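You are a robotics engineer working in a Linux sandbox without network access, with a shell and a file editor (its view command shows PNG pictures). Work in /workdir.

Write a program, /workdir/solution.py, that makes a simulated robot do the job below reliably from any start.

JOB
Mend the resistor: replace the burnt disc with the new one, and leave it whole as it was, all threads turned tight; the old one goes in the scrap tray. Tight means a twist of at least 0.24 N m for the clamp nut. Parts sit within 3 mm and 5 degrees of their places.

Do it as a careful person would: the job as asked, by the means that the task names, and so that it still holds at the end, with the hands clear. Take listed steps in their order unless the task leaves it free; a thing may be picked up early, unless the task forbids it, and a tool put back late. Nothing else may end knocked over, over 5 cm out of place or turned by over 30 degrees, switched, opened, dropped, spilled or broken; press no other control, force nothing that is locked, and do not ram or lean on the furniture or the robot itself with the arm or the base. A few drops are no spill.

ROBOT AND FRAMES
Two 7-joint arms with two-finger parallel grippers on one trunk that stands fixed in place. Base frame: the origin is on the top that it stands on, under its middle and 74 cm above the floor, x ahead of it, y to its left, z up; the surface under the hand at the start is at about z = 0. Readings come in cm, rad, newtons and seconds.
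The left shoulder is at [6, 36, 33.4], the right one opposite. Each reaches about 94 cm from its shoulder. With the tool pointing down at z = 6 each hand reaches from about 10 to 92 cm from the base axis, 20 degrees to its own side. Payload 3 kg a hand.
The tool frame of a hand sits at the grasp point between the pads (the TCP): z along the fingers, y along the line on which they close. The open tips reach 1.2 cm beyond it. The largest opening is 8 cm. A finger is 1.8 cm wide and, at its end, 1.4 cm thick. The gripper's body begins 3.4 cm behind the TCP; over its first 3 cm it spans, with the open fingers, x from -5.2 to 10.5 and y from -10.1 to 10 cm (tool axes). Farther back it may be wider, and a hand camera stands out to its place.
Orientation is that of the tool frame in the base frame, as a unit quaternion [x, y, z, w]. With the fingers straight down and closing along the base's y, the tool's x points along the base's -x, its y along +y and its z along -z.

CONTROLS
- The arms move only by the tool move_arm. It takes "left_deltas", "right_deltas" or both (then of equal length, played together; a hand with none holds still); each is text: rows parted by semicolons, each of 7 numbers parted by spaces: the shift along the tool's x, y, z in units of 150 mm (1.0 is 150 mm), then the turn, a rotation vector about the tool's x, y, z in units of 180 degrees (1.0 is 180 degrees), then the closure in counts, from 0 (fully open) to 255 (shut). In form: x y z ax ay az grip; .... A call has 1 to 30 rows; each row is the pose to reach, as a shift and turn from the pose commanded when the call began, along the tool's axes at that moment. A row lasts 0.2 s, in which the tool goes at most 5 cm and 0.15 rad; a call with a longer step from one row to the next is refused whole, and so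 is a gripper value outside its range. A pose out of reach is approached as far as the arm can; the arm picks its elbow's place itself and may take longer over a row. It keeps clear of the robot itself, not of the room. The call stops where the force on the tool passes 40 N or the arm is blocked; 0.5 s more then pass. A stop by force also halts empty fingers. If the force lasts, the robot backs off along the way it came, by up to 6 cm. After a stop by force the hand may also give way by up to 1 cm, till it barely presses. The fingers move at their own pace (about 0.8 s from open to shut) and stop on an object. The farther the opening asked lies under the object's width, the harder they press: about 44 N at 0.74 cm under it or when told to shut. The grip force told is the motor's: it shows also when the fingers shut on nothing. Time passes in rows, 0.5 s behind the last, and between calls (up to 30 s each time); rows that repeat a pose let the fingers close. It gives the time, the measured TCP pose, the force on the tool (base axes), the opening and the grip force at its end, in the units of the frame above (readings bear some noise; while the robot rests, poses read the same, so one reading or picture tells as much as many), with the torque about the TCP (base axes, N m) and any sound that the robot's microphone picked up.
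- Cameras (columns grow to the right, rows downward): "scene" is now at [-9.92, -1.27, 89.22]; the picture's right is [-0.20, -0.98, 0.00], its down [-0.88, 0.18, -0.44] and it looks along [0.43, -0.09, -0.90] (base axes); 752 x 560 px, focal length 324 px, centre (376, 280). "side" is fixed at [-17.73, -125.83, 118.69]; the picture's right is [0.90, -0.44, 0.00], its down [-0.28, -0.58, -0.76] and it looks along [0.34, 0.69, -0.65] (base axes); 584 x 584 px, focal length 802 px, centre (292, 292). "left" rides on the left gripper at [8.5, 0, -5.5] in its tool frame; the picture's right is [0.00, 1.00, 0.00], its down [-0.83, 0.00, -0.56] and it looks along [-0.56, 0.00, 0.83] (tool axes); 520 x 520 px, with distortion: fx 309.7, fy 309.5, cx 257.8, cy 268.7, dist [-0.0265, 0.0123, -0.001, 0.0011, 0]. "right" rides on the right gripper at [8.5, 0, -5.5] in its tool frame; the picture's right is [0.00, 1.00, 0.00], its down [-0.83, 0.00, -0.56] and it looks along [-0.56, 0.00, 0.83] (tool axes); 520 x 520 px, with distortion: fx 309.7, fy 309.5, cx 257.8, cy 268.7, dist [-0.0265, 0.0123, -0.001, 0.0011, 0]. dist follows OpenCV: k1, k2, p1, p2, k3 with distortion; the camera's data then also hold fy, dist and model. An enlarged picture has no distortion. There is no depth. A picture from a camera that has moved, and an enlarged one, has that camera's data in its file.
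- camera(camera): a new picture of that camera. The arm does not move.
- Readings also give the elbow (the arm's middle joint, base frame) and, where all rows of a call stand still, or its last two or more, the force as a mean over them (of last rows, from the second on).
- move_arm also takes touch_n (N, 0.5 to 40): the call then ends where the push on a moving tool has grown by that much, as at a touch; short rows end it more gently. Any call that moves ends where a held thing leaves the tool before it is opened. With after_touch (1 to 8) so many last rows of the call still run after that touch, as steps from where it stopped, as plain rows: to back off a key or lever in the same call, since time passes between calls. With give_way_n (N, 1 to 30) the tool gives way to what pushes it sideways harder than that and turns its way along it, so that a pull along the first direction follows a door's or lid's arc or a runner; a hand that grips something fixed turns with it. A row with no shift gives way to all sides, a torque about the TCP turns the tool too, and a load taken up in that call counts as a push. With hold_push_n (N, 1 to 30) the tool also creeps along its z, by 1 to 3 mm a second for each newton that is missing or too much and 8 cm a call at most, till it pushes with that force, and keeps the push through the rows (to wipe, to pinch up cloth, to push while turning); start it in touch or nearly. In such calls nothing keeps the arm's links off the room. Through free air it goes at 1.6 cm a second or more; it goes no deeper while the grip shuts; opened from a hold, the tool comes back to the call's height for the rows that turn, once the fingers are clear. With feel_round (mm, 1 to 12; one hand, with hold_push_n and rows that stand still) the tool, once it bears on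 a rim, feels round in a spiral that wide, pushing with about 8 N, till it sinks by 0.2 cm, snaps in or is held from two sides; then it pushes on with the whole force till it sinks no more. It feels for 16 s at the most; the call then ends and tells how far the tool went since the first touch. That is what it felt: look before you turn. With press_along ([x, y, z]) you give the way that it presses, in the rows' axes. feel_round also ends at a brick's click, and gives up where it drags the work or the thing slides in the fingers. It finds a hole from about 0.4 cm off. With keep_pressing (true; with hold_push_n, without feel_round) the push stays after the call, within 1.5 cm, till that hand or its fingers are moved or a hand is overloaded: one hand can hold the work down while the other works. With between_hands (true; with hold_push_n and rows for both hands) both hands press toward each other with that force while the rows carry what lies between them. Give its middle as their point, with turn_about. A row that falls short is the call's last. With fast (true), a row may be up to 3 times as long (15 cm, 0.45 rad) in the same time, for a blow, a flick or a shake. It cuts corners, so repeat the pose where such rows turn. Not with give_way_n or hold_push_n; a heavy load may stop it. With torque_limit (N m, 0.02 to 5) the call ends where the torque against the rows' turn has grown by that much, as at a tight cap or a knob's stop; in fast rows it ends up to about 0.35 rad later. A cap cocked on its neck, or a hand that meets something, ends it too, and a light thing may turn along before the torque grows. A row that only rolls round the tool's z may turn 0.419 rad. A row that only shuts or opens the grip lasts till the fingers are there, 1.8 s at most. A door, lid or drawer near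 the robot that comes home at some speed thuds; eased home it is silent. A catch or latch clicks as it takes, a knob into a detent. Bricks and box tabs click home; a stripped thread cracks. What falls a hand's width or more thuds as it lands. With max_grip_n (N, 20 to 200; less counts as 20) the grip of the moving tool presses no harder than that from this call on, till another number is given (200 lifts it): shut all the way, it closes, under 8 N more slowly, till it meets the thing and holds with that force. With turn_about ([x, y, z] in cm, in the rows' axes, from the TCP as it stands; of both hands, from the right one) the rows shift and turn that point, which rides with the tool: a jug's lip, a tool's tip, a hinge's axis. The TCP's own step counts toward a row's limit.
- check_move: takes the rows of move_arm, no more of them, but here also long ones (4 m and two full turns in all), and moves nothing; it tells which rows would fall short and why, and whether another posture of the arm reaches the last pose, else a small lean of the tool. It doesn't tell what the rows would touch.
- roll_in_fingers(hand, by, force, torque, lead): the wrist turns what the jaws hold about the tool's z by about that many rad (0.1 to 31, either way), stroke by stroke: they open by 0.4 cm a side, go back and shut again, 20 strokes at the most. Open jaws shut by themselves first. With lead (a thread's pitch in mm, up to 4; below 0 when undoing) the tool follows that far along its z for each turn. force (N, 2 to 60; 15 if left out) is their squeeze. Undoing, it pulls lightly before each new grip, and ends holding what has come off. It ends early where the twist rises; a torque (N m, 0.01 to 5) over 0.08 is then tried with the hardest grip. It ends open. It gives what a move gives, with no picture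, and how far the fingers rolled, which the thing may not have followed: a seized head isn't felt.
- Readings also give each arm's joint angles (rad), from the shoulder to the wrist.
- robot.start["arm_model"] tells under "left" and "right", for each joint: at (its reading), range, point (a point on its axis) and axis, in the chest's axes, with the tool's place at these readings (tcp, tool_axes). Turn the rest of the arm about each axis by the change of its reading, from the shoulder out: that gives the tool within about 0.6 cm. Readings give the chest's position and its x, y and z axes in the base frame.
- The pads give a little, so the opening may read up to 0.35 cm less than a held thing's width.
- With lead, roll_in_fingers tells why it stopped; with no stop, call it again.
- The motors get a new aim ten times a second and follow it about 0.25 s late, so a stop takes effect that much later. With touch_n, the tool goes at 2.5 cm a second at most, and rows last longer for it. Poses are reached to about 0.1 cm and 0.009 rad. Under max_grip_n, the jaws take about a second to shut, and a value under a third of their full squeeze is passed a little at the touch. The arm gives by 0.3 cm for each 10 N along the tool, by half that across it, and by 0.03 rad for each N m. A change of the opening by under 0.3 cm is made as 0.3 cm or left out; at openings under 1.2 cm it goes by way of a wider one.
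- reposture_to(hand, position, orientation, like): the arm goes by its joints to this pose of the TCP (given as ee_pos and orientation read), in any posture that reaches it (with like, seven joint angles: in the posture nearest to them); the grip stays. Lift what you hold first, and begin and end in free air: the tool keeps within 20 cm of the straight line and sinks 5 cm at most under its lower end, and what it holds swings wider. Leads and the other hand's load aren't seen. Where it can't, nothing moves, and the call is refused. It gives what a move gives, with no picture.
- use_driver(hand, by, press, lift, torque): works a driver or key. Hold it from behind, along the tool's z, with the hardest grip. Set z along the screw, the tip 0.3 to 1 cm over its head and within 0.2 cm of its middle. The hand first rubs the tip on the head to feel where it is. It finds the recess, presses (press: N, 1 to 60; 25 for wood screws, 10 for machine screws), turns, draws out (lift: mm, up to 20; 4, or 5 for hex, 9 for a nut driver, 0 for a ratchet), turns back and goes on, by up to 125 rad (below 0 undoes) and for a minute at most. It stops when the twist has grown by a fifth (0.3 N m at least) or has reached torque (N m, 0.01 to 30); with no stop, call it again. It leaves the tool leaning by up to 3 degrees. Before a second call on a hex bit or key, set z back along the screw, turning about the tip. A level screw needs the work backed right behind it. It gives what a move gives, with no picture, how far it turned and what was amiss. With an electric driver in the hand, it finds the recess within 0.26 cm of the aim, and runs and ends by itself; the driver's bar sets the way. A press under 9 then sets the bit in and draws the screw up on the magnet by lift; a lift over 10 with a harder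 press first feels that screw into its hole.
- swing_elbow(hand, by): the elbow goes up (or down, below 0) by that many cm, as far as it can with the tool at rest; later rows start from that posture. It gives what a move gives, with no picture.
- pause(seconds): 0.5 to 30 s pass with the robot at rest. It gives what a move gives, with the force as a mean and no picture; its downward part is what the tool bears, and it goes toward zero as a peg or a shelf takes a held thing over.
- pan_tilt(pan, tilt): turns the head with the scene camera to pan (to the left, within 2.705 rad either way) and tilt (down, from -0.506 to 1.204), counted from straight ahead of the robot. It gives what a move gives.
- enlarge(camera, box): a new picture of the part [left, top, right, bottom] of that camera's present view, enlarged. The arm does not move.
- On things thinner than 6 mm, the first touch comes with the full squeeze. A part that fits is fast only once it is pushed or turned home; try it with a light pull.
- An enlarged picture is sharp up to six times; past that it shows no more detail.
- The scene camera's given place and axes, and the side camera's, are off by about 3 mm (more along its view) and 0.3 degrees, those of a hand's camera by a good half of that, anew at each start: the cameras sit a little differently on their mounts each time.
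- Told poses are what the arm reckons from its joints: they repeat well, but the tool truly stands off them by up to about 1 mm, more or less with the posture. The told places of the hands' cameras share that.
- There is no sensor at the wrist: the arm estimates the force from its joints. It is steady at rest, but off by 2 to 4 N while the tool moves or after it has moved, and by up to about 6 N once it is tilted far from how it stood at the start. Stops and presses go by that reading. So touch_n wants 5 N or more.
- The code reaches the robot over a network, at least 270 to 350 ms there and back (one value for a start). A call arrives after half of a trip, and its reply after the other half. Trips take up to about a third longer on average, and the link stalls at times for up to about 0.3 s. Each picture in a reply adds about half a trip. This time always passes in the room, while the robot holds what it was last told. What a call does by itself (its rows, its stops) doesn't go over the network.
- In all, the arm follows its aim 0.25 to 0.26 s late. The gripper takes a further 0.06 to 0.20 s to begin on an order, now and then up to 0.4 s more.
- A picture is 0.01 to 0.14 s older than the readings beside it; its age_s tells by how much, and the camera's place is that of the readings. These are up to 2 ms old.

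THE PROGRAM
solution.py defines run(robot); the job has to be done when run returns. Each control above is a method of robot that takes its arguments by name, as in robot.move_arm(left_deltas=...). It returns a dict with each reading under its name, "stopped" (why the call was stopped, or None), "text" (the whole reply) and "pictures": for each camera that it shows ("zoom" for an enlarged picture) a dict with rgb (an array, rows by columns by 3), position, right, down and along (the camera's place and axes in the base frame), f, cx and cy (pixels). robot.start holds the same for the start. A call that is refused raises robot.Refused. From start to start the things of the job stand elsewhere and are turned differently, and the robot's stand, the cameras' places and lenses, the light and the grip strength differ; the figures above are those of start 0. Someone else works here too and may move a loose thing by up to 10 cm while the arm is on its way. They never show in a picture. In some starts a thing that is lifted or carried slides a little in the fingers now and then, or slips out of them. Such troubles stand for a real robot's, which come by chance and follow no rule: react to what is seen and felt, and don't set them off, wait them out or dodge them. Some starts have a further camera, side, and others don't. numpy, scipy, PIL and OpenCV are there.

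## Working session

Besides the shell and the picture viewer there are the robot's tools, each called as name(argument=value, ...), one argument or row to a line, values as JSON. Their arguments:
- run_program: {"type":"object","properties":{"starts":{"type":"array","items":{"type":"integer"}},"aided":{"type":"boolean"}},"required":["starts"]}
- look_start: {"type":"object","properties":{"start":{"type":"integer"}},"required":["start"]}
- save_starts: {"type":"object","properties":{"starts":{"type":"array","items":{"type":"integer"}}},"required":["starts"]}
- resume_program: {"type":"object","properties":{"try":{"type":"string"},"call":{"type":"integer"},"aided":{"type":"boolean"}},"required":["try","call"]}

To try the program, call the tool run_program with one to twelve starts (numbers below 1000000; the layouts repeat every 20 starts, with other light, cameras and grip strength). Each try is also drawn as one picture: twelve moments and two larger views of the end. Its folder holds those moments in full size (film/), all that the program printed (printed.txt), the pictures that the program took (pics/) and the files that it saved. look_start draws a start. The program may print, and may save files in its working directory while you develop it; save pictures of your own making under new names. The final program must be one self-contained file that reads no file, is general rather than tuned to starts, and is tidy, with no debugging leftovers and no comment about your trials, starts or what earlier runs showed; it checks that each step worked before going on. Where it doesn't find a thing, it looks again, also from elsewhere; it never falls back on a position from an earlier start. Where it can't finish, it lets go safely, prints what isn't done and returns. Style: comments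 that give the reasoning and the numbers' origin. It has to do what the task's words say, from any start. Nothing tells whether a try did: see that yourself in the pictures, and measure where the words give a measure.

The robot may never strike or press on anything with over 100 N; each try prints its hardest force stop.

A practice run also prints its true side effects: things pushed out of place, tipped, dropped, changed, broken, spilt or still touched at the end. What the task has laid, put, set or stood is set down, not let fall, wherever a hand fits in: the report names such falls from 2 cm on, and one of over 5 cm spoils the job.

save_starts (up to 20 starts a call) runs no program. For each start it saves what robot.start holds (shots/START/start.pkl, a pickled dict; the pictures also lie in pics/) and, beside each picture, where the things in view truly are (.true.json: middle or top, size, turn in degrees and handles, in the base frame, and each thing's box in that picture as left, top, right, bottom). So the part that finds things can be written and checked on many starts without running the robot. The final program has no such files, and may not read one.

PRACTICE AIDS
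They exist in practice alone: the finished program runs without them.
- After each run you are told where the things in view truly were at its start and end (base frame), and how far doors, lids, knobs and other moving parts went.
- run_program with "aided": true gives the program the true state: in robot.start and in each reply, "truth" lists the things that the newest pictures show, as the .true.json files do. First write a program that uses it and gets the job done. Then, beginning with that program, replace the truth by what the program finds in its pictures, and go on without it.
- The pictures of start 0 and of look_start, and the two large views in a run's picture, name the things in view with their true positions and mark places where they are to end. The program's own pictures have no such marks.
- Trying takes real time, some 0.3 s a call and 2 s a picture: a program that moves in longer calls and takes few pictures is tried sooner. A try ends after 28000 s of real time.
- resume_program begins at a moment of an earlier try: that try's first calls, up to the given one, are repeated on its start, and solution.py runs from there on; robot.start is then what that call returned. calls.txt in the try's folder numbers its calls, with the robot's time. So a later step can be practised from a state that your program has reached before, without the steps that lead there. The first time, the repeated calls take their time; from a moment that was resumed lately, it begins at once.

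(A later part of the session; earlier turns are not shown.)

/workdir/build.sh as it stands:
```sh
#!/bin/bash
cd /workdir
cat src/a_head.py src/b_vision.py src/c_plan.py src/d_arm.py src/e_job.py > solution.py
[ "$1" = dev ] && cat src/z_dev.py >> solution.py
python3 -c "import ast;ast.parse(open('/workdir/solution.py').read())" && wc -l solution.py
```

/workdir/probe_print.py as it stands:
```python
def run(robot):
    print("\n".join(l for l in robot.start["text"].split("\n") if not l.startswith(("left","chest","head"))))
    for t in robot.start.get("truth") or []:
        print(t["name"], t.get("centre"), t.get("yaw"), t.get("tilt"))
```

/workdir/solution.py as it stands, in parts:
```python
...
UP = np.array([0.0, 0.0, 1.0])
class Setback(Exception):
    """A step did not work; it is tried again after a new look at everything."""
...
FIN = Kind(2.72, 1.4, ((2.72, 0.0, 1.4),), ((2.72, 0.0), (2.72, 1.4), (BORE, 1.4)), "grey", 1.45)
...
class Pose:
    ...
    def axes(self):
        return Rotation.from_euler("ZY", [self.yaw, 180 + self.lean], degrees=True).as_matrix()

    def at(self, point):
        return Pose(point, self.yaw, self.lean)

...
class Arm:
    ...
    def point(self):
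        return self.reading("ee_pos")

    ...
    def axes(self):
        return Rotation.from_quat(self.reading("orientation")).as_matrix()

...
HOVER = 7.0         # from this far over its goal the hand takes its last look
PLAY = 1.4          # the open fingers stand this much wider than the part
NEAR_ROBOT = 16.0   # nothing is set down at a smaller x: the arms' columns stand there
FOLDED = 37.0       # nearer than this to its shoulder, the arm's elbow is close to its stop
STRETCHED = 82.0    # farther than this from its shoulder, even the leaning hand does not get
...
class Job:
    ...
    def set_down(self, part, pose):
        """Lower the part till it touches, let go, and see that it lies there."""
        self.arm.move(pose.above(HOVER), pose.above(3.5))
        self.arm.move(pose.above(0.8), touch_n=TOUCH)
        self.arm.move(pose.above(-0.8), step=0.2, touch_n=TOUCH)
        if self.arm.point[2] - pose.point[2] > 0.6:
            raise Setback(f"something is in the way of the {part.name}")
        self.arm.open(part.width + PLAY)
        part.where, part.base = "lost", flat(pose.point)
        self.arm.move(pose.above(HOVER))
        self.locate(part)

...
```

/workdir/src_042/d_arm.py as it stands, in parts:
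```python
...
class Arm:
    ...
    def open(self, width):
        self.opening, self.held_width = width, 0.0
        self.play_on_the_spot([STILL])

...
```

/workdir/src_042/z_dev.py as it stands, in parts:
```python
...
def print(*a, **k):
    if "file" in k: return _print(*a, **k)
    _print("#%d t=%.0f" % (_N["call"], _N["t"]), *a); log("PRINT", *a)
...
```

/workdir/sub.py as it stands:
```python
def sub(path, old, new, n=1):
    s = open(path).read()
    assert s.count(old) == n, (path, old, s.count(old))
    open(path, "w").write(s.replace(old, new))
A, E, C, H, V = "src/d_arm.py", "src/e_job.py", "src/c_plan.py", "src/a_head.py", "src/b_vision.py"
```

run_program(
  starts=[220,221,222,223,224,225,226,227,228,229],
  aided=false,
)

```text
start 220: the program ran to its end; ended at 605 s after 361 calls; force stops 0; side effects: none; picture: runs/050_start220/film.png
truly, at the start (base frame, cm): blue disc middle [31.0, -5.5, 6.1], turned -90.0 degrees; cooling fin middle [31.0, -5.5, 7.9], turned -90.0 degrees; new disc middle [33.5, 28.3, 1.5], turned 18.0 degrees; cooling fin middle [31.0, -5.5, 11.5], turned -90.0 degrees; blue disc middle [31.0, -5.5, 13.3], turned -90.0 degrees; brass pressure plate middle [31.0, -5.5, 15.0], turned -90.0 degrees; clamp nut middle [31.0, -5.5, 16.5], turned -90.0 degrees; burnt disc middle [31.0, -5.5, 9.7], turned -90.0 degrees; pulse scrap top [33.0, -34.5, 0.4], turned -90.0 degrees; leaflet middle [58.9, -15.3, 13.3], turned -86.0 degrees; scrap tray middle [33.0, -34.5, 1.5], turned -90.0 degrees
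truly, at the end (base frame, cm): blue disc middle [30.9, -5.4, 6.1], turned -91.0 degrees; cooling fin middle [30.9, -5.4, 7.9], turned -91.0 degrees; new disc middle [30.9, -5.4, 9.7], turned 17.0 degrees; cooling fin middle [30.9, -5.4, 11.5], turned -166.0 degrees; blue disc middle [30.9, -5.4, 13.3], turned -91.0 degrees; brass pressure plate middle [30.9, -5.4, 15.0], turned -111.0 degrees; clamp nut middle [30.9, -5.4, 16.5], turned -175.0 degrees; burnt disc middle [34.2, -34.4, 1.5], turned -135.0 degrees; pulse scrap top [33.0, -34.5, 0.4], turned -90.0 degrees
The resistor is mended, and the burnt disc is in the scrap tray.

start 221: the program ran to its end; ended at 662 s after 351 calls; force stops 0; side effects: none; picture: runs/050_start221/film.png
truly, at the start (base frame, cm): blue disc middle [31.0, -10.5, 6.1], turned -90.0 degrees; cooling fin middle [31.0, -10.5, 7.9], turned -90.0 degrees; new disc middle [20.8, 7.2, 1.5], turned -10.0 degrees; cooling fin middle [31.0, -10.5, 11.5], turned -90.0 degrees; blue disc middle [31.0, -10.5, 13.3], turned -90.0 degrees; brass pressure plate middle [31.0, -10.5, 15.0], turned -90.0 degrees; clamp nut middle [31.0, -10.5, 16.5], turned -90.0 degrees; burnt disc middle [31.0, -10.5, 9.7], turned -90.0 degrees; pulse scrap top [33.0, -39.5, 0.4], turned -90.0 degrees; leaflet middle [54.8, -6.7, 13.3], turned -91.0 degrees; scrap tray middle [33.0, -39.5, 1.5], turned -90.0 degrees; resistor foot middle [31.0, -10.5, 8.5], turned -90.0 degrees
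truly, at the end (base frame, cm): blue disc middle [31.0, -10.3, 6.1], turned -91.0 degrees; cooling fin middle [31.0, -10.3, 7.9], turned -91.0 degrees; new disc middle [30.9, -10.3, 9.7], turned -11.0 degrees; cooling fin middle [31.0, -10.3, 11.5], turned -91.0 degrees; blue disc middle [31.0, -10.3, 13.3], turned 73.0 degrees; brass pressure plate middle [31.0, -10.4, 15.0], turned -145.0 degrees; clamp nut middle [31.0, -10.3, 16.5], turned -143.0 degrees; burnt disc middle [32.8, -39.8, 1.5], turned -44.0 degrees; pulse scrap top [33.0, -39.5, 0.4], turned -90.0 degrees
Setback: the tray is not where it was.
The resistor is mended, and the burnt disc is in the scrap tray.

start 222: the program ran to its end; ended at 637 s after 334 calls; force stops 0; side effects: none; picture: runs/050_start222/film.png
truly, at the start (base frame, cm): blue disc middle [26.0, -5.5, 6.1], turned -90.0 degrees; cooling fin middle [26.0, -5.5, 7.9], turned -90.0 degrees; new disc middle [19.2, 22.8, 1.5], turned 30.0 degrees; cooling fin middle [26.0, -5.5, 11.5], turned -90.0 degrees; blue disc middle [26.0, -5.5, 13.3], turned -90.0 degrees; brass pressure plate middle [26.0, -5.5, 15.0], turned -90.0 degrees; clamp nut middle [26.0, -5.5, 16.5], turned -90.0 degrees; burnt disc middle [26.0, -5.5, 9.7], turned -90.0 degrees; pulse scrap top [28.0, -34.5, 0.4], turned -90.0 degrees; leaflet middle [52.5, -15.7, 13.3], turned -76.0 degrees; scrap tray middle [28.0, -34.5, 1.5], turned -90.0 degrees; resistor foot middle [26.0, -5.5, 8.5], turned -90.0 degrees
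truly, at the end (base frame, cm): blue disc middle [26.0, -5.5, 6.1], turned -90.0 degrees; cooling fin middle [26.0, -5.5, 7.9], turned -90.0 degrees; new disc middle [26.0, -5.5, 9.7], turned 29.0 degrees; cooling fin middle [26.1, -5.5, 11.5], turned 96.0 degrees; blue disc middle [26.0, -5.5, 13.3], turned -84.0 degrees; brass pressure plate middle [26.0, -5.4, 15.0], turned 36.0 degrees; clamp nut middle [26.0, -5.5, 16.5], turned -135.0 degrees; burnt disc middle [29.5, -34.2, 1.5], turned 150.0 degrees; pulse scrap top [28.0, -34.5, 0.4], turned -90.0 degrees
The resistor is mended, and the burnt disc is in the scrap tray.

start 223: the program ran to its end; ended at 631 s after 337 calls; force stops 0; side effects: none; picture: runs/050_start223/film.png
truly, at the start (base frame, cm): blue disc middle [31.0, -5.5, 6.1], turned -90.0 degrees; cooling fin middle [31.0, -5.5, 7.9], turned -90.0 degrees; new disc middle [22.0, 13.3, 1.5], turned -30.0 degrees; cooling fin middle [31.0, -5.5, 11.5], turned -90.0 degrees; blue disc middle [31.0, -5.5, 13.3], turned -90.0 degrees; brass pressure plate middle [31.0, -5.5, 15.0], turned -90.0 degrees; clamp nut middle [31.0, -5.5, 16.5], turned -90.0 degrees; burnt disc middle [31.0, -5.5, 9.7], turned -90.0 degrees; pulse scrap top [33.0, -34.5, 0.4], turned -90.0 degrees; leaflet middle [56.2, -4.7, 13.3], turned -94.0 degrees; scrap tray middle [33.0, -34.5, 1.5], turned -90.0 degrees
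truly, at the end (base frame, cm): blue disc middle [31.1, -5.4, 6.1], turned -91.0 degrees; cooling fin middle [31.1, -5.4, 7.9], turned -91.0 degrees; new disc middle [31.0, -5.5, 9.7], turned -31.0 degrees; cooling fin middle [31.1, -5.5, 11.5], turned -91.0 degrees; blue disc middle [31.1, -5.5, 13.3], turned -90.0 degrees; brass pressure plate middle [31.1, -5.5, 15.0], turned -2.0 degrees; clamp nut middle [31.1, -5.5, 16.5], turned -101.0 degrees; burnt disc middle [32.8, -34.3, 1.5], turned -119.0 degrees; pulse scrap top [33.0, -34.5, 0.4], turned -90.0 degrees
Setback: the arm fell short of a pose.
The resistor is mended, and the burnt disc is in the scrap tray.

start 224: the program ran to its end; ended at 424 s after 206 calls; force stops 0; side effects: pulse nut on the floor; picture: runs/050_start224/film.png
truly, at the start (base frame, cm): blue disc middle [31.0, -0.5, 6.1], turned -90.0 degrees; cooling fin middle [31.0, -0.5, 7.9], turned -90.0 degrees; new disc middle [26.2, 24.8, 1.5], turned -33.0 degrees; cooling fin middle [31.0, -0.5, 11.5], turned -90.0 degrees; blue disc middle [31.0, -0.5, 13.3], turned -90.0 degrees; brass pressure plate middle [31.0, -0.5, 15.0], turned -90.0 degrees; clamp nut middle [31.0, -0.5, 16.5], turned -90.0 degrees; burnt disc middle [31.0, -0.5, 9.7], turned -90.0 degrees; pulse scrap top [33.0, -29.5, 0.4], turned -90.0 degrees; leaflet middle [55.8, 1.8, 13.3], turned -86.0 degrees; scrap tray middle [33.0, -29.5, 1.5], turned -90.0 degrees; spares dish middle [26.2, 24.8, 0.8], turned -123.0 degrees
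truly, at the end (base frame, cm): blue disc middle [31.0, -0.5, 6.1], turned -90.0 degrees; cooling fin middle [31.0, -0.5, 7.9], turned -90.0 degrees; new disc middle [26.2, 24.8, 1.5], turned -33.0 degrees; cooling fin middle [31.0, -0.5, 11.5], turned -90.0 degrees; blue disc middle [31.0, -0.5, 13.3], turned -90.0 degrees; brass pressure plate middle [31.0, -0.5, 15.0], turned -90.0 degrees; clamp nut middle [14.2, -142.0, -73.0], turned -149.0 degrees; burnt disc middle [31.0, -0.5, 9.7], turned -90.0 degrees; pulse scrap top [33.0, -29.5, 0.4], turned -90.0 degrees
Setback: something is in the way of the clamp nut.
Setback: something is in the way of the clamp nut.
Setback: something is in the way of the clamp nut.
Setback: something is in the way of the clamp nut.
Setback: the part slipped out of the fingers.
Setback: the clamp nut could not be found.
Setback: the clamp nut could not be found.
Setback: the clamp nut could not be found.
Stopped: a step failed 8 times. Not done: the clamp nut is not on the rod; the new disc is not on the rod; the burnt disc is not in the tray; the nut is not known to be tight.

start 225: the program ran to its end; ended at 640 s after 359 calls; force stops 0; side effects: none; picture: runs/050_start225/film.png
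truly, at the start (base frame, cm): blue disc middle [31.0, -0.5, 6.1], turned -90.0 degrees; cooling fin middle [31.0, -0.5, 7.9], turned -90.0 degrees; new disc middle [27.9, 29.7, 1.5], turned 11.0 degrees; cooling fin middle [31.0, -0.5, 11.5], turned -90.0 degrees; blue disc middle [31.0, -0.5, 13.3], turned -90.0 degrees; brass pressure plate middle [31.0, -0.5, 15.0], turned -90.0 degrees; clamp nut middle [31.0, -0.5, 16.5], turned -90.0 degrees; burnt disc middle [31.0, -0.5, 9.7], turned -90.0 degrees; pulse scrap top [33.0, -29.5, 0.4], turned -90.0 degrees; leaflet middle [57.2, -1.4, 13.3], turned -79.0 degrees; scrap tray middle [33.0, -29.5, 1.5], turned -90.0 degrees
truly, at the end (base frame, cm): blue disc middle [31.1, -0.5, 6.1], turned -91.0 degrees; cooling fin middle [31.0, -0.5, 7.9], turned -91.0 degrees; new disc middle [31.0, -0.5, 9.7], turned 10.0 degrees; cooling fin middle [31.1, -0.5, 11.5], turned 15.0 degrees; blue disc middle [31.1, -0.5, 13.3], turned -86.0 degrees; brass pressure plate middle [31.1, -0.5, 15.0], turned -75.0 degrees; clamp nut middle [31.1, -0.5, 16.5], turned 22.0 degrees; burnt disc middle [32.9, -29.6, 1.5], turned -151.0 degrees; pulse scrap top [33.0, -29.5, 0.4], turned -90.0 degrees
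Setback: the part slipped out of the fingers.
The resistor is mended, and the burnt disc is in the scrap tray.

start 226: the program ran to its end; ended at 757 s after 427 calls; force stops 0; side effects: none; picture: runs/050_start226/film.png
truly, at the start (base frame, cm): blue disc middle [31.0, 4.5, 6.1], turned -90.0 degrees; cooling fin middle [31.0, 4.5, 7.9], turned -90.0 degrees; new disc middle [42.2, 25.6, 1.5], turned 34.0 degrees; cooling fin middle [31.0, 4.5, 11.5], turned -90.0 degrees; blue disc middle [31.0, 4.5, 13.3], turned -90.0 degrees; brass pressure plate middle [31.0, 4.5, 15.0], turned -90.0 degrees; clamp nut middle [31.0, 4.5, 16.5], turned -90.0 degrees; burnt disc middle [31.0, 4.5, 9.7], turned -90.0 degrees; pulse scrap top [33.0, -24.5, 0.4], turned -90.0 degrees; leaflet middle [55.5, -7.3, 13.3], turned -97.0 degrees
truly, at the end (base frame, cm): blue disc middle [31.0, 4.4, 6.1], turned -90.0 degrees; cooling fin middle [31.0, 4.4, 7.9], turned -90.0 degrees; new disc middle [31.0, 4.4, 9.7], turned 34.0 degrees; cooling fin middle [31.0, 4.4, 11.5], turned 44.0 degrees; blue disc middle [31.0, 4.4, 13.3], turned -92.0 degrees; brass pressure plate middle [31.0, 4.4, 15.0], turned -75.0 degrees; clamp nut middle [31.0, 4.4, 16.5], turned -107.0 degrees; burnt disc middle [32.9, -24.5, 1.5], turned -119.0 degrees; pulse scrap top [33.0, -24.5, 0.4], turned -90.0 degrees
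Setback: the part slipped out of the fingers.
Setback: the fingers did not get round the pressure plate.
Setback: the pressure plate is not where it was.
The resistor is mended, and the burnt disc is in the scrap tray.

start 227: the program ran to its end; ended at 590 s after 337 calls; force stops 1, the hardest at 43 N; side effects: none; picture: runs/050_start227/film.png
truly, at the start (base frame, cm): blue disc middle [26.0, -0.5, 6.1], turned -90.0 degrees; cooling fin middle [26.0, -0.5, 7.9], turned -90.0 degrees; new disc middle [23.2, 16.5, 1.5], turned -25.0 degrees; cooling fin middle [26.0, -0.5, 11.5], turned -90.0 degrees; blue disc middle [26.0, -0.5, 13.3], turned -90.0 degrees; brass pressure plate middle [26.0, -0.5, 15.0], turned -90.0 degrees; clamp nut middle [26.0, -0.5, 16.5], turned -90.0 degrees; burnt disc middle [26.0, -0.5, 9.7], turned -90.0 degrees; pulse scrap top [28.0, -29.5, 0.4], turned -90.0 degrees; leaflet middle [51.6, -3.3, 13.3], turned -105.0 degrees
truly, at the end (base frame, cm): blue disc middle [25.9, -0.4, 6.1], turned -90.0 degrees; cooling fin middle [25.9, -0.4, 7.9], turned -90.0 degrees; new disc middle [26.0, -0.5, 9.7], turned -25.0 degrees; cooling fin middle [25.9, -0.5, 11.5], turned -60.0 degrees; blue disc middle [25.9, -0.4, 13.3], turned -136.0 degrees; brass pressure plate middle [25.9, -0.5, 15.0], turned -103.0 degrees; clamp nut middle [26.0, -0.5, 16.5], turned -78.0 degrees; burnt disc middle [27.7, -29.6, 1.5], turned 135.0 degrees; pulse scrap top [28.0, -29.5, 0.4], turned -90.0 degrees
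The resistor is mended, and the burnt disc is in the scrap tray.

start 228: the program ran to its end; ended at 639 s after 350 calls; force stops 0; side effects: none; picture: runs/050_start228/film.png
truly, at the start (base frame, cm): blue disc middle [26.0, 4.5, 6.1], turned -90.0 degrees; cooling fin middle [26.0, 4.5, 7.9], turned -90.0 degrees; new disc middle [25.9, 23.1, 1.5], turned 12.0 degrees; cooling fin middle [26.0, 4.5, 11.5], turned -90.0 degrees; blue disc middle [26.0, 4.5, 13.3], turned -90.0 degrees; brass pressure plate middle [26.0, 4.5, 15.0], turned -90.0 degrees; clamp nut middle [26.0, 4.5, 16.5], turned -90.0 degrees; burnt disc middle [26.0, 4.5, 9.7], turned -90.0 degrees; pulse scrap top [28.0, -24.5, 0.4], turned -90.0 degrees; leaflet middle [56.3, 3.8, 13.3], turned -93.0 degrees
truly, at the end (base frame, cm): blue disc middle [26.1, 4.5, 6.1], turned -91.0 degrees; cooling fin middle [26.1, 4.5, 7.9], turned -91.0 degrees; new disc middle [26.1, 4.4, 9.7], turned -25.0 degrees; cooling fin middle [26.2, 4.5, 11.5], turned -35.0 degrees; blue disc middle [26.2, 4.5, 13.3], turned -103.0 degrees; brass pressure plate middle [26.2, 4.5, 15.0], turned -107.0 degrees; clamp nut middle [26.1, 4.5, 16.5], turned -48.0 degrees; burnt disc middle [29.1, -24.5, 1.5], turned 137.0 degrees; pulse scrap top [28.0, -24.5, 0.4], turned -90.0 degrees
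The resistor is mended, and the burnt disc is in the scrap tray.

start 229: the program ran to its end; ended at 609 s after 346 calls; force stops 0; side effects: none; picture: runs/050_start229/film.png
truly, at the start (base frame, cm): blue disc middle [26.0, -0.5, 6.1], turned -90.0 degrees; cooling fin middle [26.0, -0.5, 7.9], turned -90.0 degrees; new disc middle [26.5, 19.7, 1.5], turned -20.0 degrees; cooling fin middle [26.0, -0.5, 11.5], turned -90.0 degrees; blue disc middle [26.0, -0.5, 13.3], turned -90.0 degrees; brass pressure plate middle [26.0, -0.5, 15.0], turned -90.0 degrees; clamp nut middle [26.0, -0.5, 16.5], turned -90.0 degrees; burnt disc middle [26.0, -0.5, 9.7], turned -90.0 degrees; pulse scrap top [28.0, -29.5, 0.4], turned -90.0 degrees; leaflet middle [49.9, -11.1, 13.3], turned -89.0 degrees; scrap tray middle [28.0, -29.5, 1.5], turned -90.0 degrees
truly, at the end (base frame, cm): blue disc middle [26.0, -0.5, 6.1], turned -90.0 degrees; cooling fin middle [26.1, -0.5, 7.9], turned -90.0 degrees; new disc middle [26.0, -0.5, 9.7], turned -21.0 degrees; cooling fin middle [26.1, -0.4, 11.5], turned -90.0 degrees; blue disc middle [26.1, -0.5, 13.3], turned -91.0 degrees; brass pressure plate middle [26.1, -0.5, 15.0], turned -93.0 degrees; clamp nut middle [26.0, -0.5, 16.5], turned -129.0 degrees; burnt disc middle [29.6, -29.5, 1.5], turned -91.0 degrees; pulse scrap top [28.0, -29.5, 0.4], turned -90.0 degrees
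Setback: the part slipped out of the fingers.
The resistor is mended, and the burnt disc is in the scrap tray.
```

View /workdir/runs/050_start224/film.png

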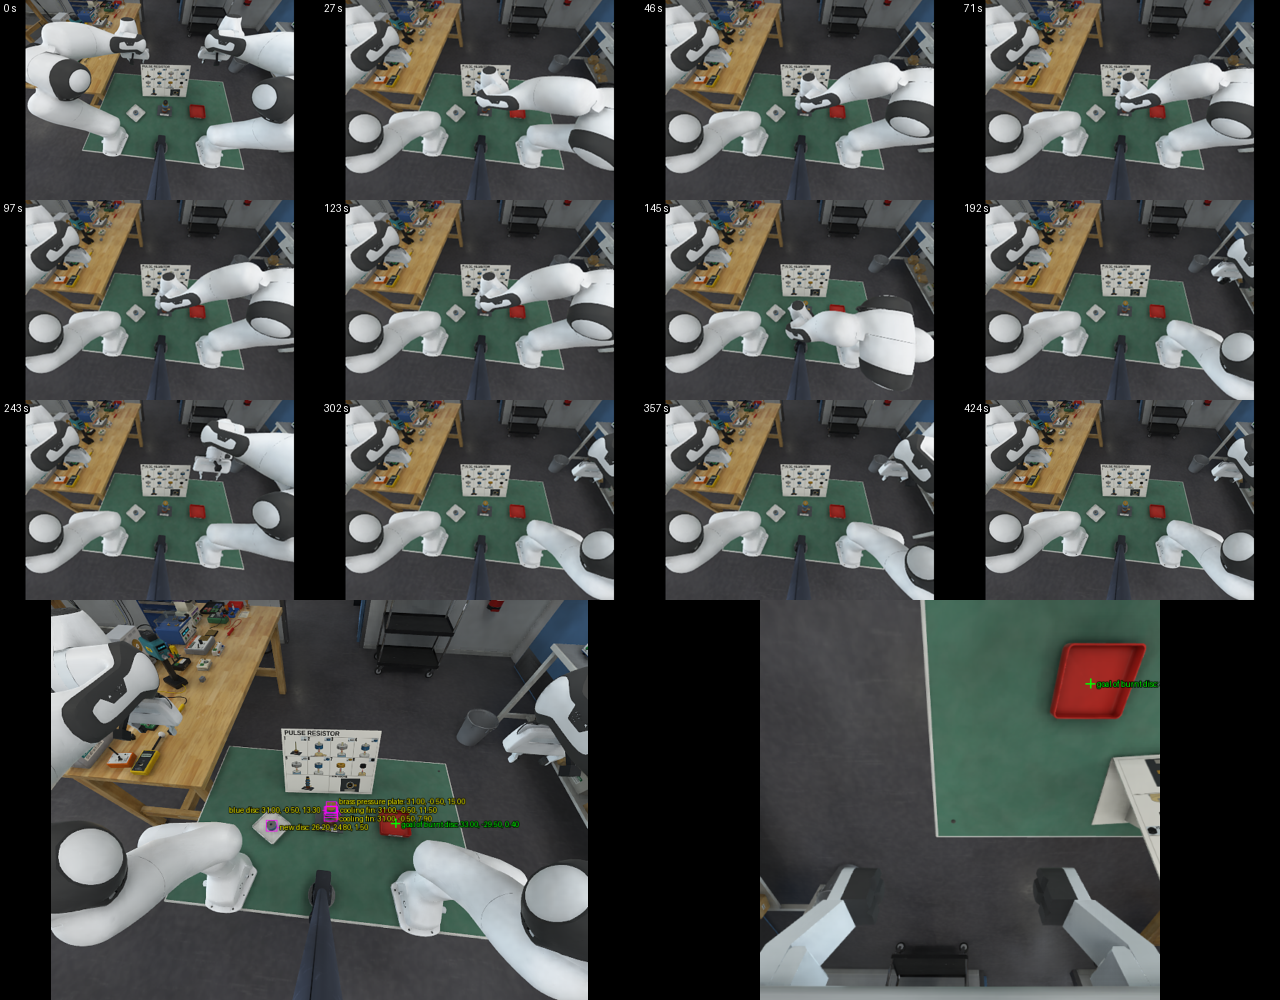

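```bash
cd /workdir; python3 - <<'E'
L=[l.split() for l in open('/workdir/runs/050_start224/calls.txt')]
print("; ".join("%s %s(%.1f)"%(L[j][0],L[j][3][:5],float(L[j][1])-float(L[j-1][1])) for j in range(55,150)))
from PIL import Image
import glob
fs=sorted(glob.glob('/workdir/runs/050_start224/pics/*_zoom.png'))
print([f[-12:-9] for f in fs])
fs=fs[12:24]
M=Image.new('RGB',(1600,1200))
for i,f in enumerate(fs): M.paste(Image.open(f).convert('RGB').resize((400,400)),(400*(i%4),400*(i//4)))
M.save('/tmp/m.png')
E
```

```text
56 move_(3.7); 57 move_(1.0); 58 move_(3.8); 59 enlar(0.3); 60 move_(1.3); 61 move_(1.8); 62 move_(1.0); 63 move_(3.6); 64 move_(1.0); 65 move_(4.0); 66 enlar(0.3); 67 move_(1.3); 68 move_(1.3); 69 move_(1.0); 70 move_(3.6); 71 move_(1.0); 72 move_(2.2); 73 move_(1.1); 74 check(0.6); 75 move_(5.0); 76 enlar(0.4); 77 move_(1.5); 78 move_(1.8); 79 move_(1.3); 80 check(0.4); 81 move_(5.6); 82 move_(2.5); 83 repos(1.9); 84 enlar(0.3); 85 check(6.4); 86 move_(5.4); 87 enlar(0.3); 88 move_(1.6); 89 move_(2.1); 90 move_(1.4); 91 check(0.3); 92 move_(5.4); 93 repos(1.0); 94 enlar(0.4); 95 check(6.4); 96 move_(3.8); 97 enlar(0.3); 98 move_(1.4); 99 move_(2.1); 100 move_(1.4); 101 check(0.3); 102 move_(3.9); 103 repos(1.0); 104 enlar(0.3); 105 check(6.5); 106 move_(4.0); 107 enlar(0.3); 108 move_(1.4); 109 move_(2.2); 110 move_(1.4); 111 check(0.3); 112 move_(4.6); 113 move_(1.6); 114 check(0.3); 115 move_(3.0); 116 repos(1.1); 117 enlar(0.3); 118 check(1.8); 119 move_(3.0); 120 repos(1.0); 121 enlar(0.3); 122 move_(3.4); 123 enlar(0.3); 124 move_(3.4); 125 enlar(0.3); 126 move_(3.2); 127 enlar(0.3); 128 move_(5.6); 129 move_(3.2); 130 enlar(0.3); 131 check(0.6); 132 move_(5.4); 133 move_(3.2); 134 repos(2.2); 135 enlar(0.3); 136 move_(4.9); 137 enlar(0.3); 138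 move_(4.3); 139 enlar(0.3); 140 move_(4.5); 141 enlar(0.4); 142 move_(2.3); 143 check(0.3); 144 move_(5.5); 145 move_(1.6); 146 repos(1.2); 147 enlar(0.3); 148 check(1.9); 149 move_(3.0); 150 repos(1.0)
['006', '009', '012', '016', '019', '032', '040', '049', '059', '067', '076', '085', '098', '107', '111', '119', '123', '131', '135', '146', '150', '153', '155', '157', '161', '167', '169', '171', '174', '180', '185', '187', '189', '191', '195', '200', '203', '205', '207', '214', '218', '220', '222', '225', '228', '234', '236', '238', '240']
```

View /tmp/m.png

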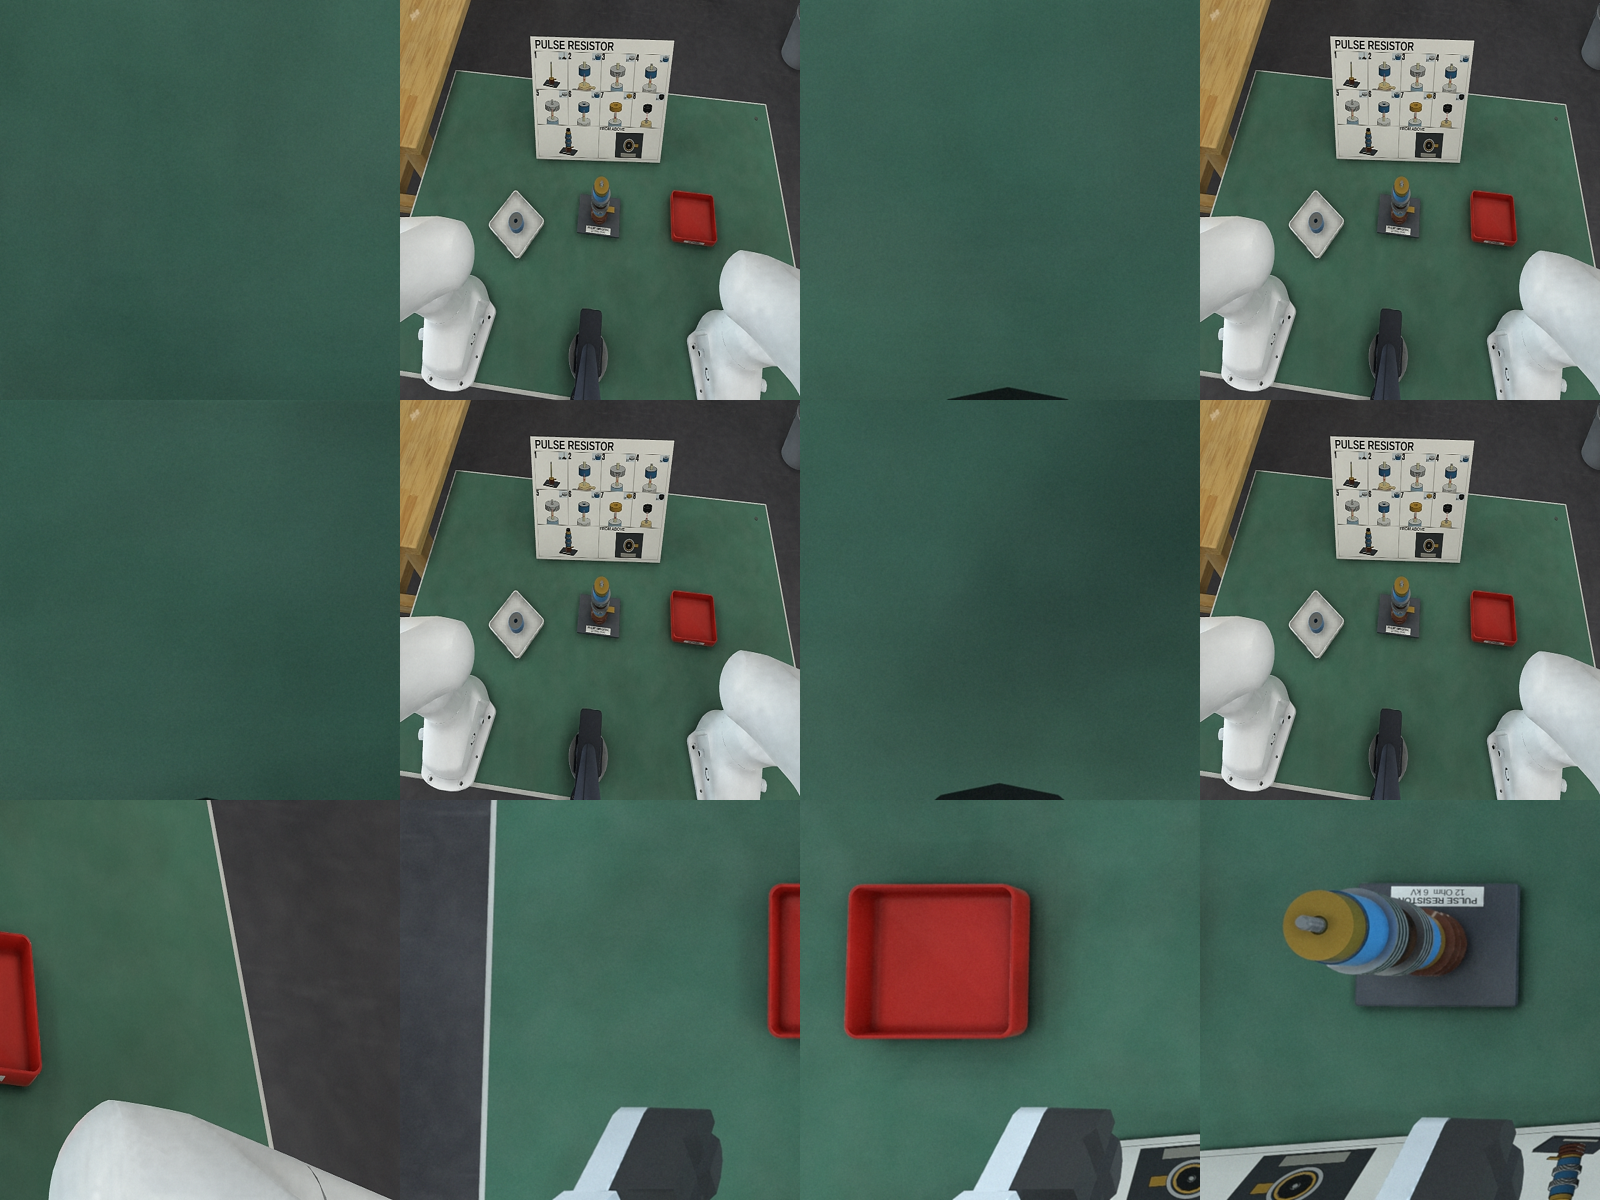

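```bash
cd /workdir && cp probe_print.py solution.py
```

```text
(no output)
```

resume_program(
  try="050_start224",
  call=73,
  aided=true,
)

```text
start 224: the program ran to its end; ended at 140 s after 0 calls; force stops 0; side effects: pulse nut is still touched; picture: runs/051_start224/film.png
truly, at the start (base frame, cm): blue disc middle [31.0, -0.5, 6.1], turned -90.0 degrees; cooling fin middle [31.0, -0.5, 7.9], turned -90.0 degrees; new disc middle [26.2, 24.8, 1.5], turned -33.0 degrees; cooling fin middle [31.0, -0.5, 11.5], turned -90.0 degrees; blue disc middle [31.0, -0.5, 13.3], turned -90.0 degrees; brass pressure plate middle [31.0, -0.5, 15.0], turned -90.0 degrees; clamp nut middle [31.0, -0.5, 16.5], turned -90.0 degrees; burnt disc middle [31.0, -0.5, 9.7], turned -90.0 degrees; pulse scrap top [33.0, -29.5, 0.4], turned -90.0 degrees; leaflet middle [55.8, 1.8, 13.3], turned -86.0 degrees; scrap tray middle [33.0, -29.5, 1.5], turned -90.0 degrees; spares dish middle [26.2, 24.8, 0.8], turned -123.0 degrees
truly, at the end (base frame, cm): blue disc middle [31.0, -0.5, 6.1], turned -90.0 degrees; cooling fin middle [31.0, -0.5, 7.9], turned -90.0 degrees; new disc middle [26.2, 24.8, 1.5], turned -33.0 degrees; cooling fin middle [31.0, -0.5, 11.5], turned -90.0 degrees; blue disc middle [31.0, -0.5, 13.3], turned -90.0 degrees; brass pressure plate middle [31.0, -0.5, 15.0], turned -90.0 degrees; clamp nut middle [31.1, -0.4, 18.5], turned 55.0 degrees; burnt disc middle [31.0, -0.5, 9.7], turned -90.0 degrees; pulse scrap top [33.0, -29.5, 0.4], turned -90.0 degrees; resistor foot middle [31.0, -0.5, 8.5], turned -90.0 degrees; leaflet middle [55.8, 1.8, 13.3], turned -86.0 degrees; spares dish middle [26.2, 24.8, 0.8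], turned -123.0 degrees; scrap tray middle [33.0, -29.5, 1.5], turned -90.0 degrees
t: 139.6
right_ee_pos: [30.99, -0.62, 19.27]
right_orientation: [0.881, 0.472, -0.001, 0.0]
right_force: [0.0, 1.3, -0.9]
right_ft_torque: [-0.15, 0.01, -0.12]
right_gripper_width: 3.18
right_finger_force: 34.4
right_joint angles: [0.239, -0.141, 0.731, 2.601, 0.157, 0.654, -3.285]
right_elbow: [6.31, -30.3, 65.6]
right joints allow a turn about the tool's z of: [5.934, -0.349]
blue disc [31.0, -0.5, 6.1] -90.0 0
cooling fin [31.0, -0.5, 7.9] -90.0 0
new disc [26.2, 24.8, 1.5] -33.0 0
cooling fin [31.0, -0.5, 11.5] -90.0 0
blue disc [31.0, -0.5, 13.3] -90.0 0
brass pressure plate [31.0, -0.5, 15.0] -90.0 0
clamp nut [31.1, -0.4, 18.5] 55.0 0
burnt disc [31.0, -0.5, 9.7] -90.0 0
pulse scrap None -90.0 None
resistor foot [31.0, -0.5, 8.5] -90.0 0
leaflet [55.8, 1.8, 13.3] -86.0 0
spares dish [26.2, 24.8, 0.8] -123.0 0
scrap tray [33.0, -29.5, 1.5] -90.0 0
```

resume_program(
  try="050_start224",
  call=79,
  aided=true,
)

```text
start 224: the program ran to its end; ended at 151 s after 0 calls; force stops 0; side effects: pulse nut is still touched; picture: runs/052_start224/film.png
truly, at the start (base frame, cm): blue disc middle [31.0, -0.5, 6.1], turned -90.0 degrees; cooling fin middle [31.0, -0.5, 7.9], turned -90.0 degrees; new disc middle [26.2, 24.8, 1.5], turned -33.0 degrees; cooling fin middle [31.0, -0.5, 11.5], turned -90.0 degrees; blue disc middle [31.0, -0.5, 13.3], turned -90.0 degrees; brass pressure plate middle [31.0, -0.5, 15.0], turned -90.0 degrees; clamp nut middle [31.0, -0.5, 16.5], turned -90.0 degrees; burnt disc middle [31.0, -0.5, 9.7], turned -90.0 degrees; pulse scrap top [33.0, -29.5, 0.4], turned -90.0 degrees; leaflet middle [55.8, 1.8, 13.3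], turned -86.0 degrees; scrap tray middle [33.0, -29.5, 1.5], turned -90.0 degrees; spares dish middle [26.2, 24.8, 0.8], turned -123.0 degrees
truly, at the end (base frame, cm): blue disc middle [31.0, -0.5, 6.1], turned -90.0 degrees; cooling fin middle [31.0, -0.5, 7.9], turned -90.0 degrees; new disc middle [26.2, 24.8, 1.5], turned -33.0 degrees; cooling fin middle [31.0, -0.5, 11.5], turned -90.0 degrees; blue disc middle [31.0, -0.5, 13.3], turned -90.0 degrees; brass pressure plate middle [31.0, -0.5, 15.0], turned -90.0 degrees; clamp nut middle [19.1, 2.4, 1.0], turned -52.0 degrees; burnt disc middle [31.0, -0.5, 9.7], turned -90.0 degrees; pulse scrap top [33.0, -29.5, 0.4], turned -90.0 degrees; resistor foot middle [31.0, -0.5, 8.5], turned -90.0 degrees; spares dish middle [26.2, 24.8, 0.8], turned -123.0 degrees; scrap tray middle [33.0, -29.5, 1.5], turned -90.0 degrees; leaflet middle [55.8, 1.8, 13.3], turned -86.0 degrees
t: 150.7
right_ee_pos: [18.98, 2.45, 2.0]
right_orientation: [0.901, -0.433, 0.001, 0.0]
right_force: [0.4, -0.7, 0.7]
right_ft_torque: [0.02, 0.06, -0.09]
right_gripper_width: 3.18
right_finger_force: 34.4
right_joint angles: [-0.972, -0.546, 2.436, 2.548, 1.148, 0.375, -1.826]
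right_elbow: [-1.89, -15.0, 57.1]
right joints allow a turn about the tool's z of: [1.745, -2.094]
stopped in row 5 (right hand): the force on the tool changed by as much as was asked; the commanded pose now lies on the row's line, as far along as the tool got
blue disc [31.0, -0.5, 6.1] -90.0 0
cooling fin [31.0, -0.5, 7.9] -90.0 0
new disc [26.2, 24.8, 1.5] -33.0 0
cooling fin [31.0, -0.5, 11.5] -90.0 0
blue disc [31.0, -0.5, 13.3] -90.0 0
brass pressure plate [31.0, -0.5, 15.0] -90.0 0
clamp nut [19.1, 2.4, 1.0] -52.0 1
burnt disc [31.0, -0.5, 9.7] -90.0 0
pulse scrap None -90.0 None
resistor foot [31.0, -0.5, 8.5] -90.0 0
spares dish [26.2, 24.8, 0.8] -123.0 0
scrap tray [33.0, -29.5, 1.5] -90.0 0
leaflet [55.8, 1.8, 13.3] -86.0 0
```

resume_program(
  try="050_start224",
  call=112,
  aided=true,
)

```text
start 224: the program ran to its end; ended at 227 s after 0 calls; force stops 0; side effects: pulse nut is still touched; picture: runs/053_start224/film.png
truly, at the start (base frame, cm): blue disc middle [31.0, -0.5, 6.1], turned -90.0 degrees; cooling fin middle [31.0, -0.5, 7.9], turned -90.0 degrees; new disc middle [26.2, 24.8, 1.5], turned -33.0 degrees; cooling fin middle [31.0, -0.5, 11.5], turned -90.0 degrees; blue disc middle [31.0, -0.5, 13.3], turned -90.0 degrees; brass pressure plate middle [31.0, -0.5, 15.0], turned -90.0 degrees; clamp nut middle [31.0, -0.5, 16.5], turned -90.0 degrees; burnt disc middle [31.0, -0.5, 9.7], turned -90.0 degrees; pulse scrap top [33.0, -29.5, 0.4], turned -90.0 degrees; leaflet middle [55.8, 1.8, 13.3], turned -86.0 degrees; scrap tray middle [33.0, -29.5, 1.5], turned -90.0 degrees; spares dish middle [26.2, 24.8, 0.8], turned -123.0 degrees
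truly, at the end (base frame, cm): blue disc middle [31.0, -0.5, 6.1], turned -90.0 degrees; cooling fin middle [31.0, -0.5, 7.9], turned -90.0 degrees; new disc middle [26.2, 24.8, 1.5], turned -33.0 degrees; cooling fin middle [31.0, -0.5, 11.5], turned -90.0 degrees; blue disc middle [31.0, -0.5, 13.3], turned -90.0 degrees; brass pressure plate middle [31.0, -0.5, 15.0], turned -90.0 degrees; clamp nut middle [35.8, -54.0, 42.2], turned 180.0 degrees; burnt disc middle [31.0, -0.5, 9.7], turned -90.0 degrees; pulse scrap top [33.0, -29.5, 0.4], turned -90.0 degrees
t: 227.1
right_ee_pos: [35.84, -53.99, 43.43]
right_orientation: [0.001, 1.0, 0.001, -0.001]
right_force: [0.8, 2.8, -1.5]
right_mean force: [0.01, 1.84, -0.99]
right_ft_torque: [-0.24, 0.14, -0.05]
right_gripper_width: 3.18
right_finger_force: 35.1
right_joint angles: [-0.23, -0.693, -0.237, 2.428, -0.152, 1.398, -0.386]
right_elbow: [-8.11, -34.71, 62.8]
right joints allow a turn about the tool's z of: [3.665, -4.189]
blue disc [31.0, -0.5, 6.1] -90.0 0
cooling fin [31.0, -0.5, 7.9] -90.0 0
new disc [26.2, 24.8, 1.5] -33.0 0
cooling fin [31.0, -0.5, 11.5] -90.0 0
blue disc [31.0, -0.5, 13.3] -90.0 0
brass pressure plate [31.0, -0.5, 15.0] -90.0 0
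clamp nut [35.8, -54.0, 42.2] 180.0 0
burnt disc [31.0, -0.5, 9.7] -90.0 0
pulse scrap None -90.0 None
```

```bash
cd /workdir && ./build.sh && md5sum solution.py
```

```text
1376 solution.py
f28a3143580843400ab06fd0f64a2aed  solution.py
```

```bash
cd /workdir && python3 - <<'E'
from sub import *
sub(E,'''PLAY = 1.4          # the open fingers stand this much wider than the part
''','''PLAY = 1.4          # the open fingers stand this much wider than the part
SLIDE = 1.6         # how far a part can slide down the fingers before it drops out
''')
sub(E,'''        """Lower the part till it touches, let go, and see that it lies there."""
''','''        """Lower the part till it touches, let go, and see that it lies there.

        One that has slid down the fingers touches early, and is best let go of at once.
        """
''')
sub(E,"if self.arm.point[2] - pose.point[2] > 0.6:\n            raise Setback(f\"something is in","if self.arm.point[2] - pose.point[2] > SLIDE:\n            raise Setback(f\"something is in")
E
cat > src/t_high.py <<'E'

# practice only: the first grip of each part on the mat is too high, as if it had slid
_seen = set()
_close = Job.close_on
def _high(self, part, pose):
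    if part.where == "mat" and part.name not in _seen:
        _seen.add(part.name)
        by = {"clamp nut": 0.95, "pressure plate": 0.6, "upper fin": 0.55}.get(part.name, 0.85)
        back = -pose.axes[:, 2] * by if pose.lean and part.kind is not FIN else UP * by
        pose = pose.at(pose.point + back)
    return _close(self, part, pose)
Job.close_on = _high
E
./build.sh dev && cat src/t_high.py >> solution.py
```

```text
1461 solution.py
```

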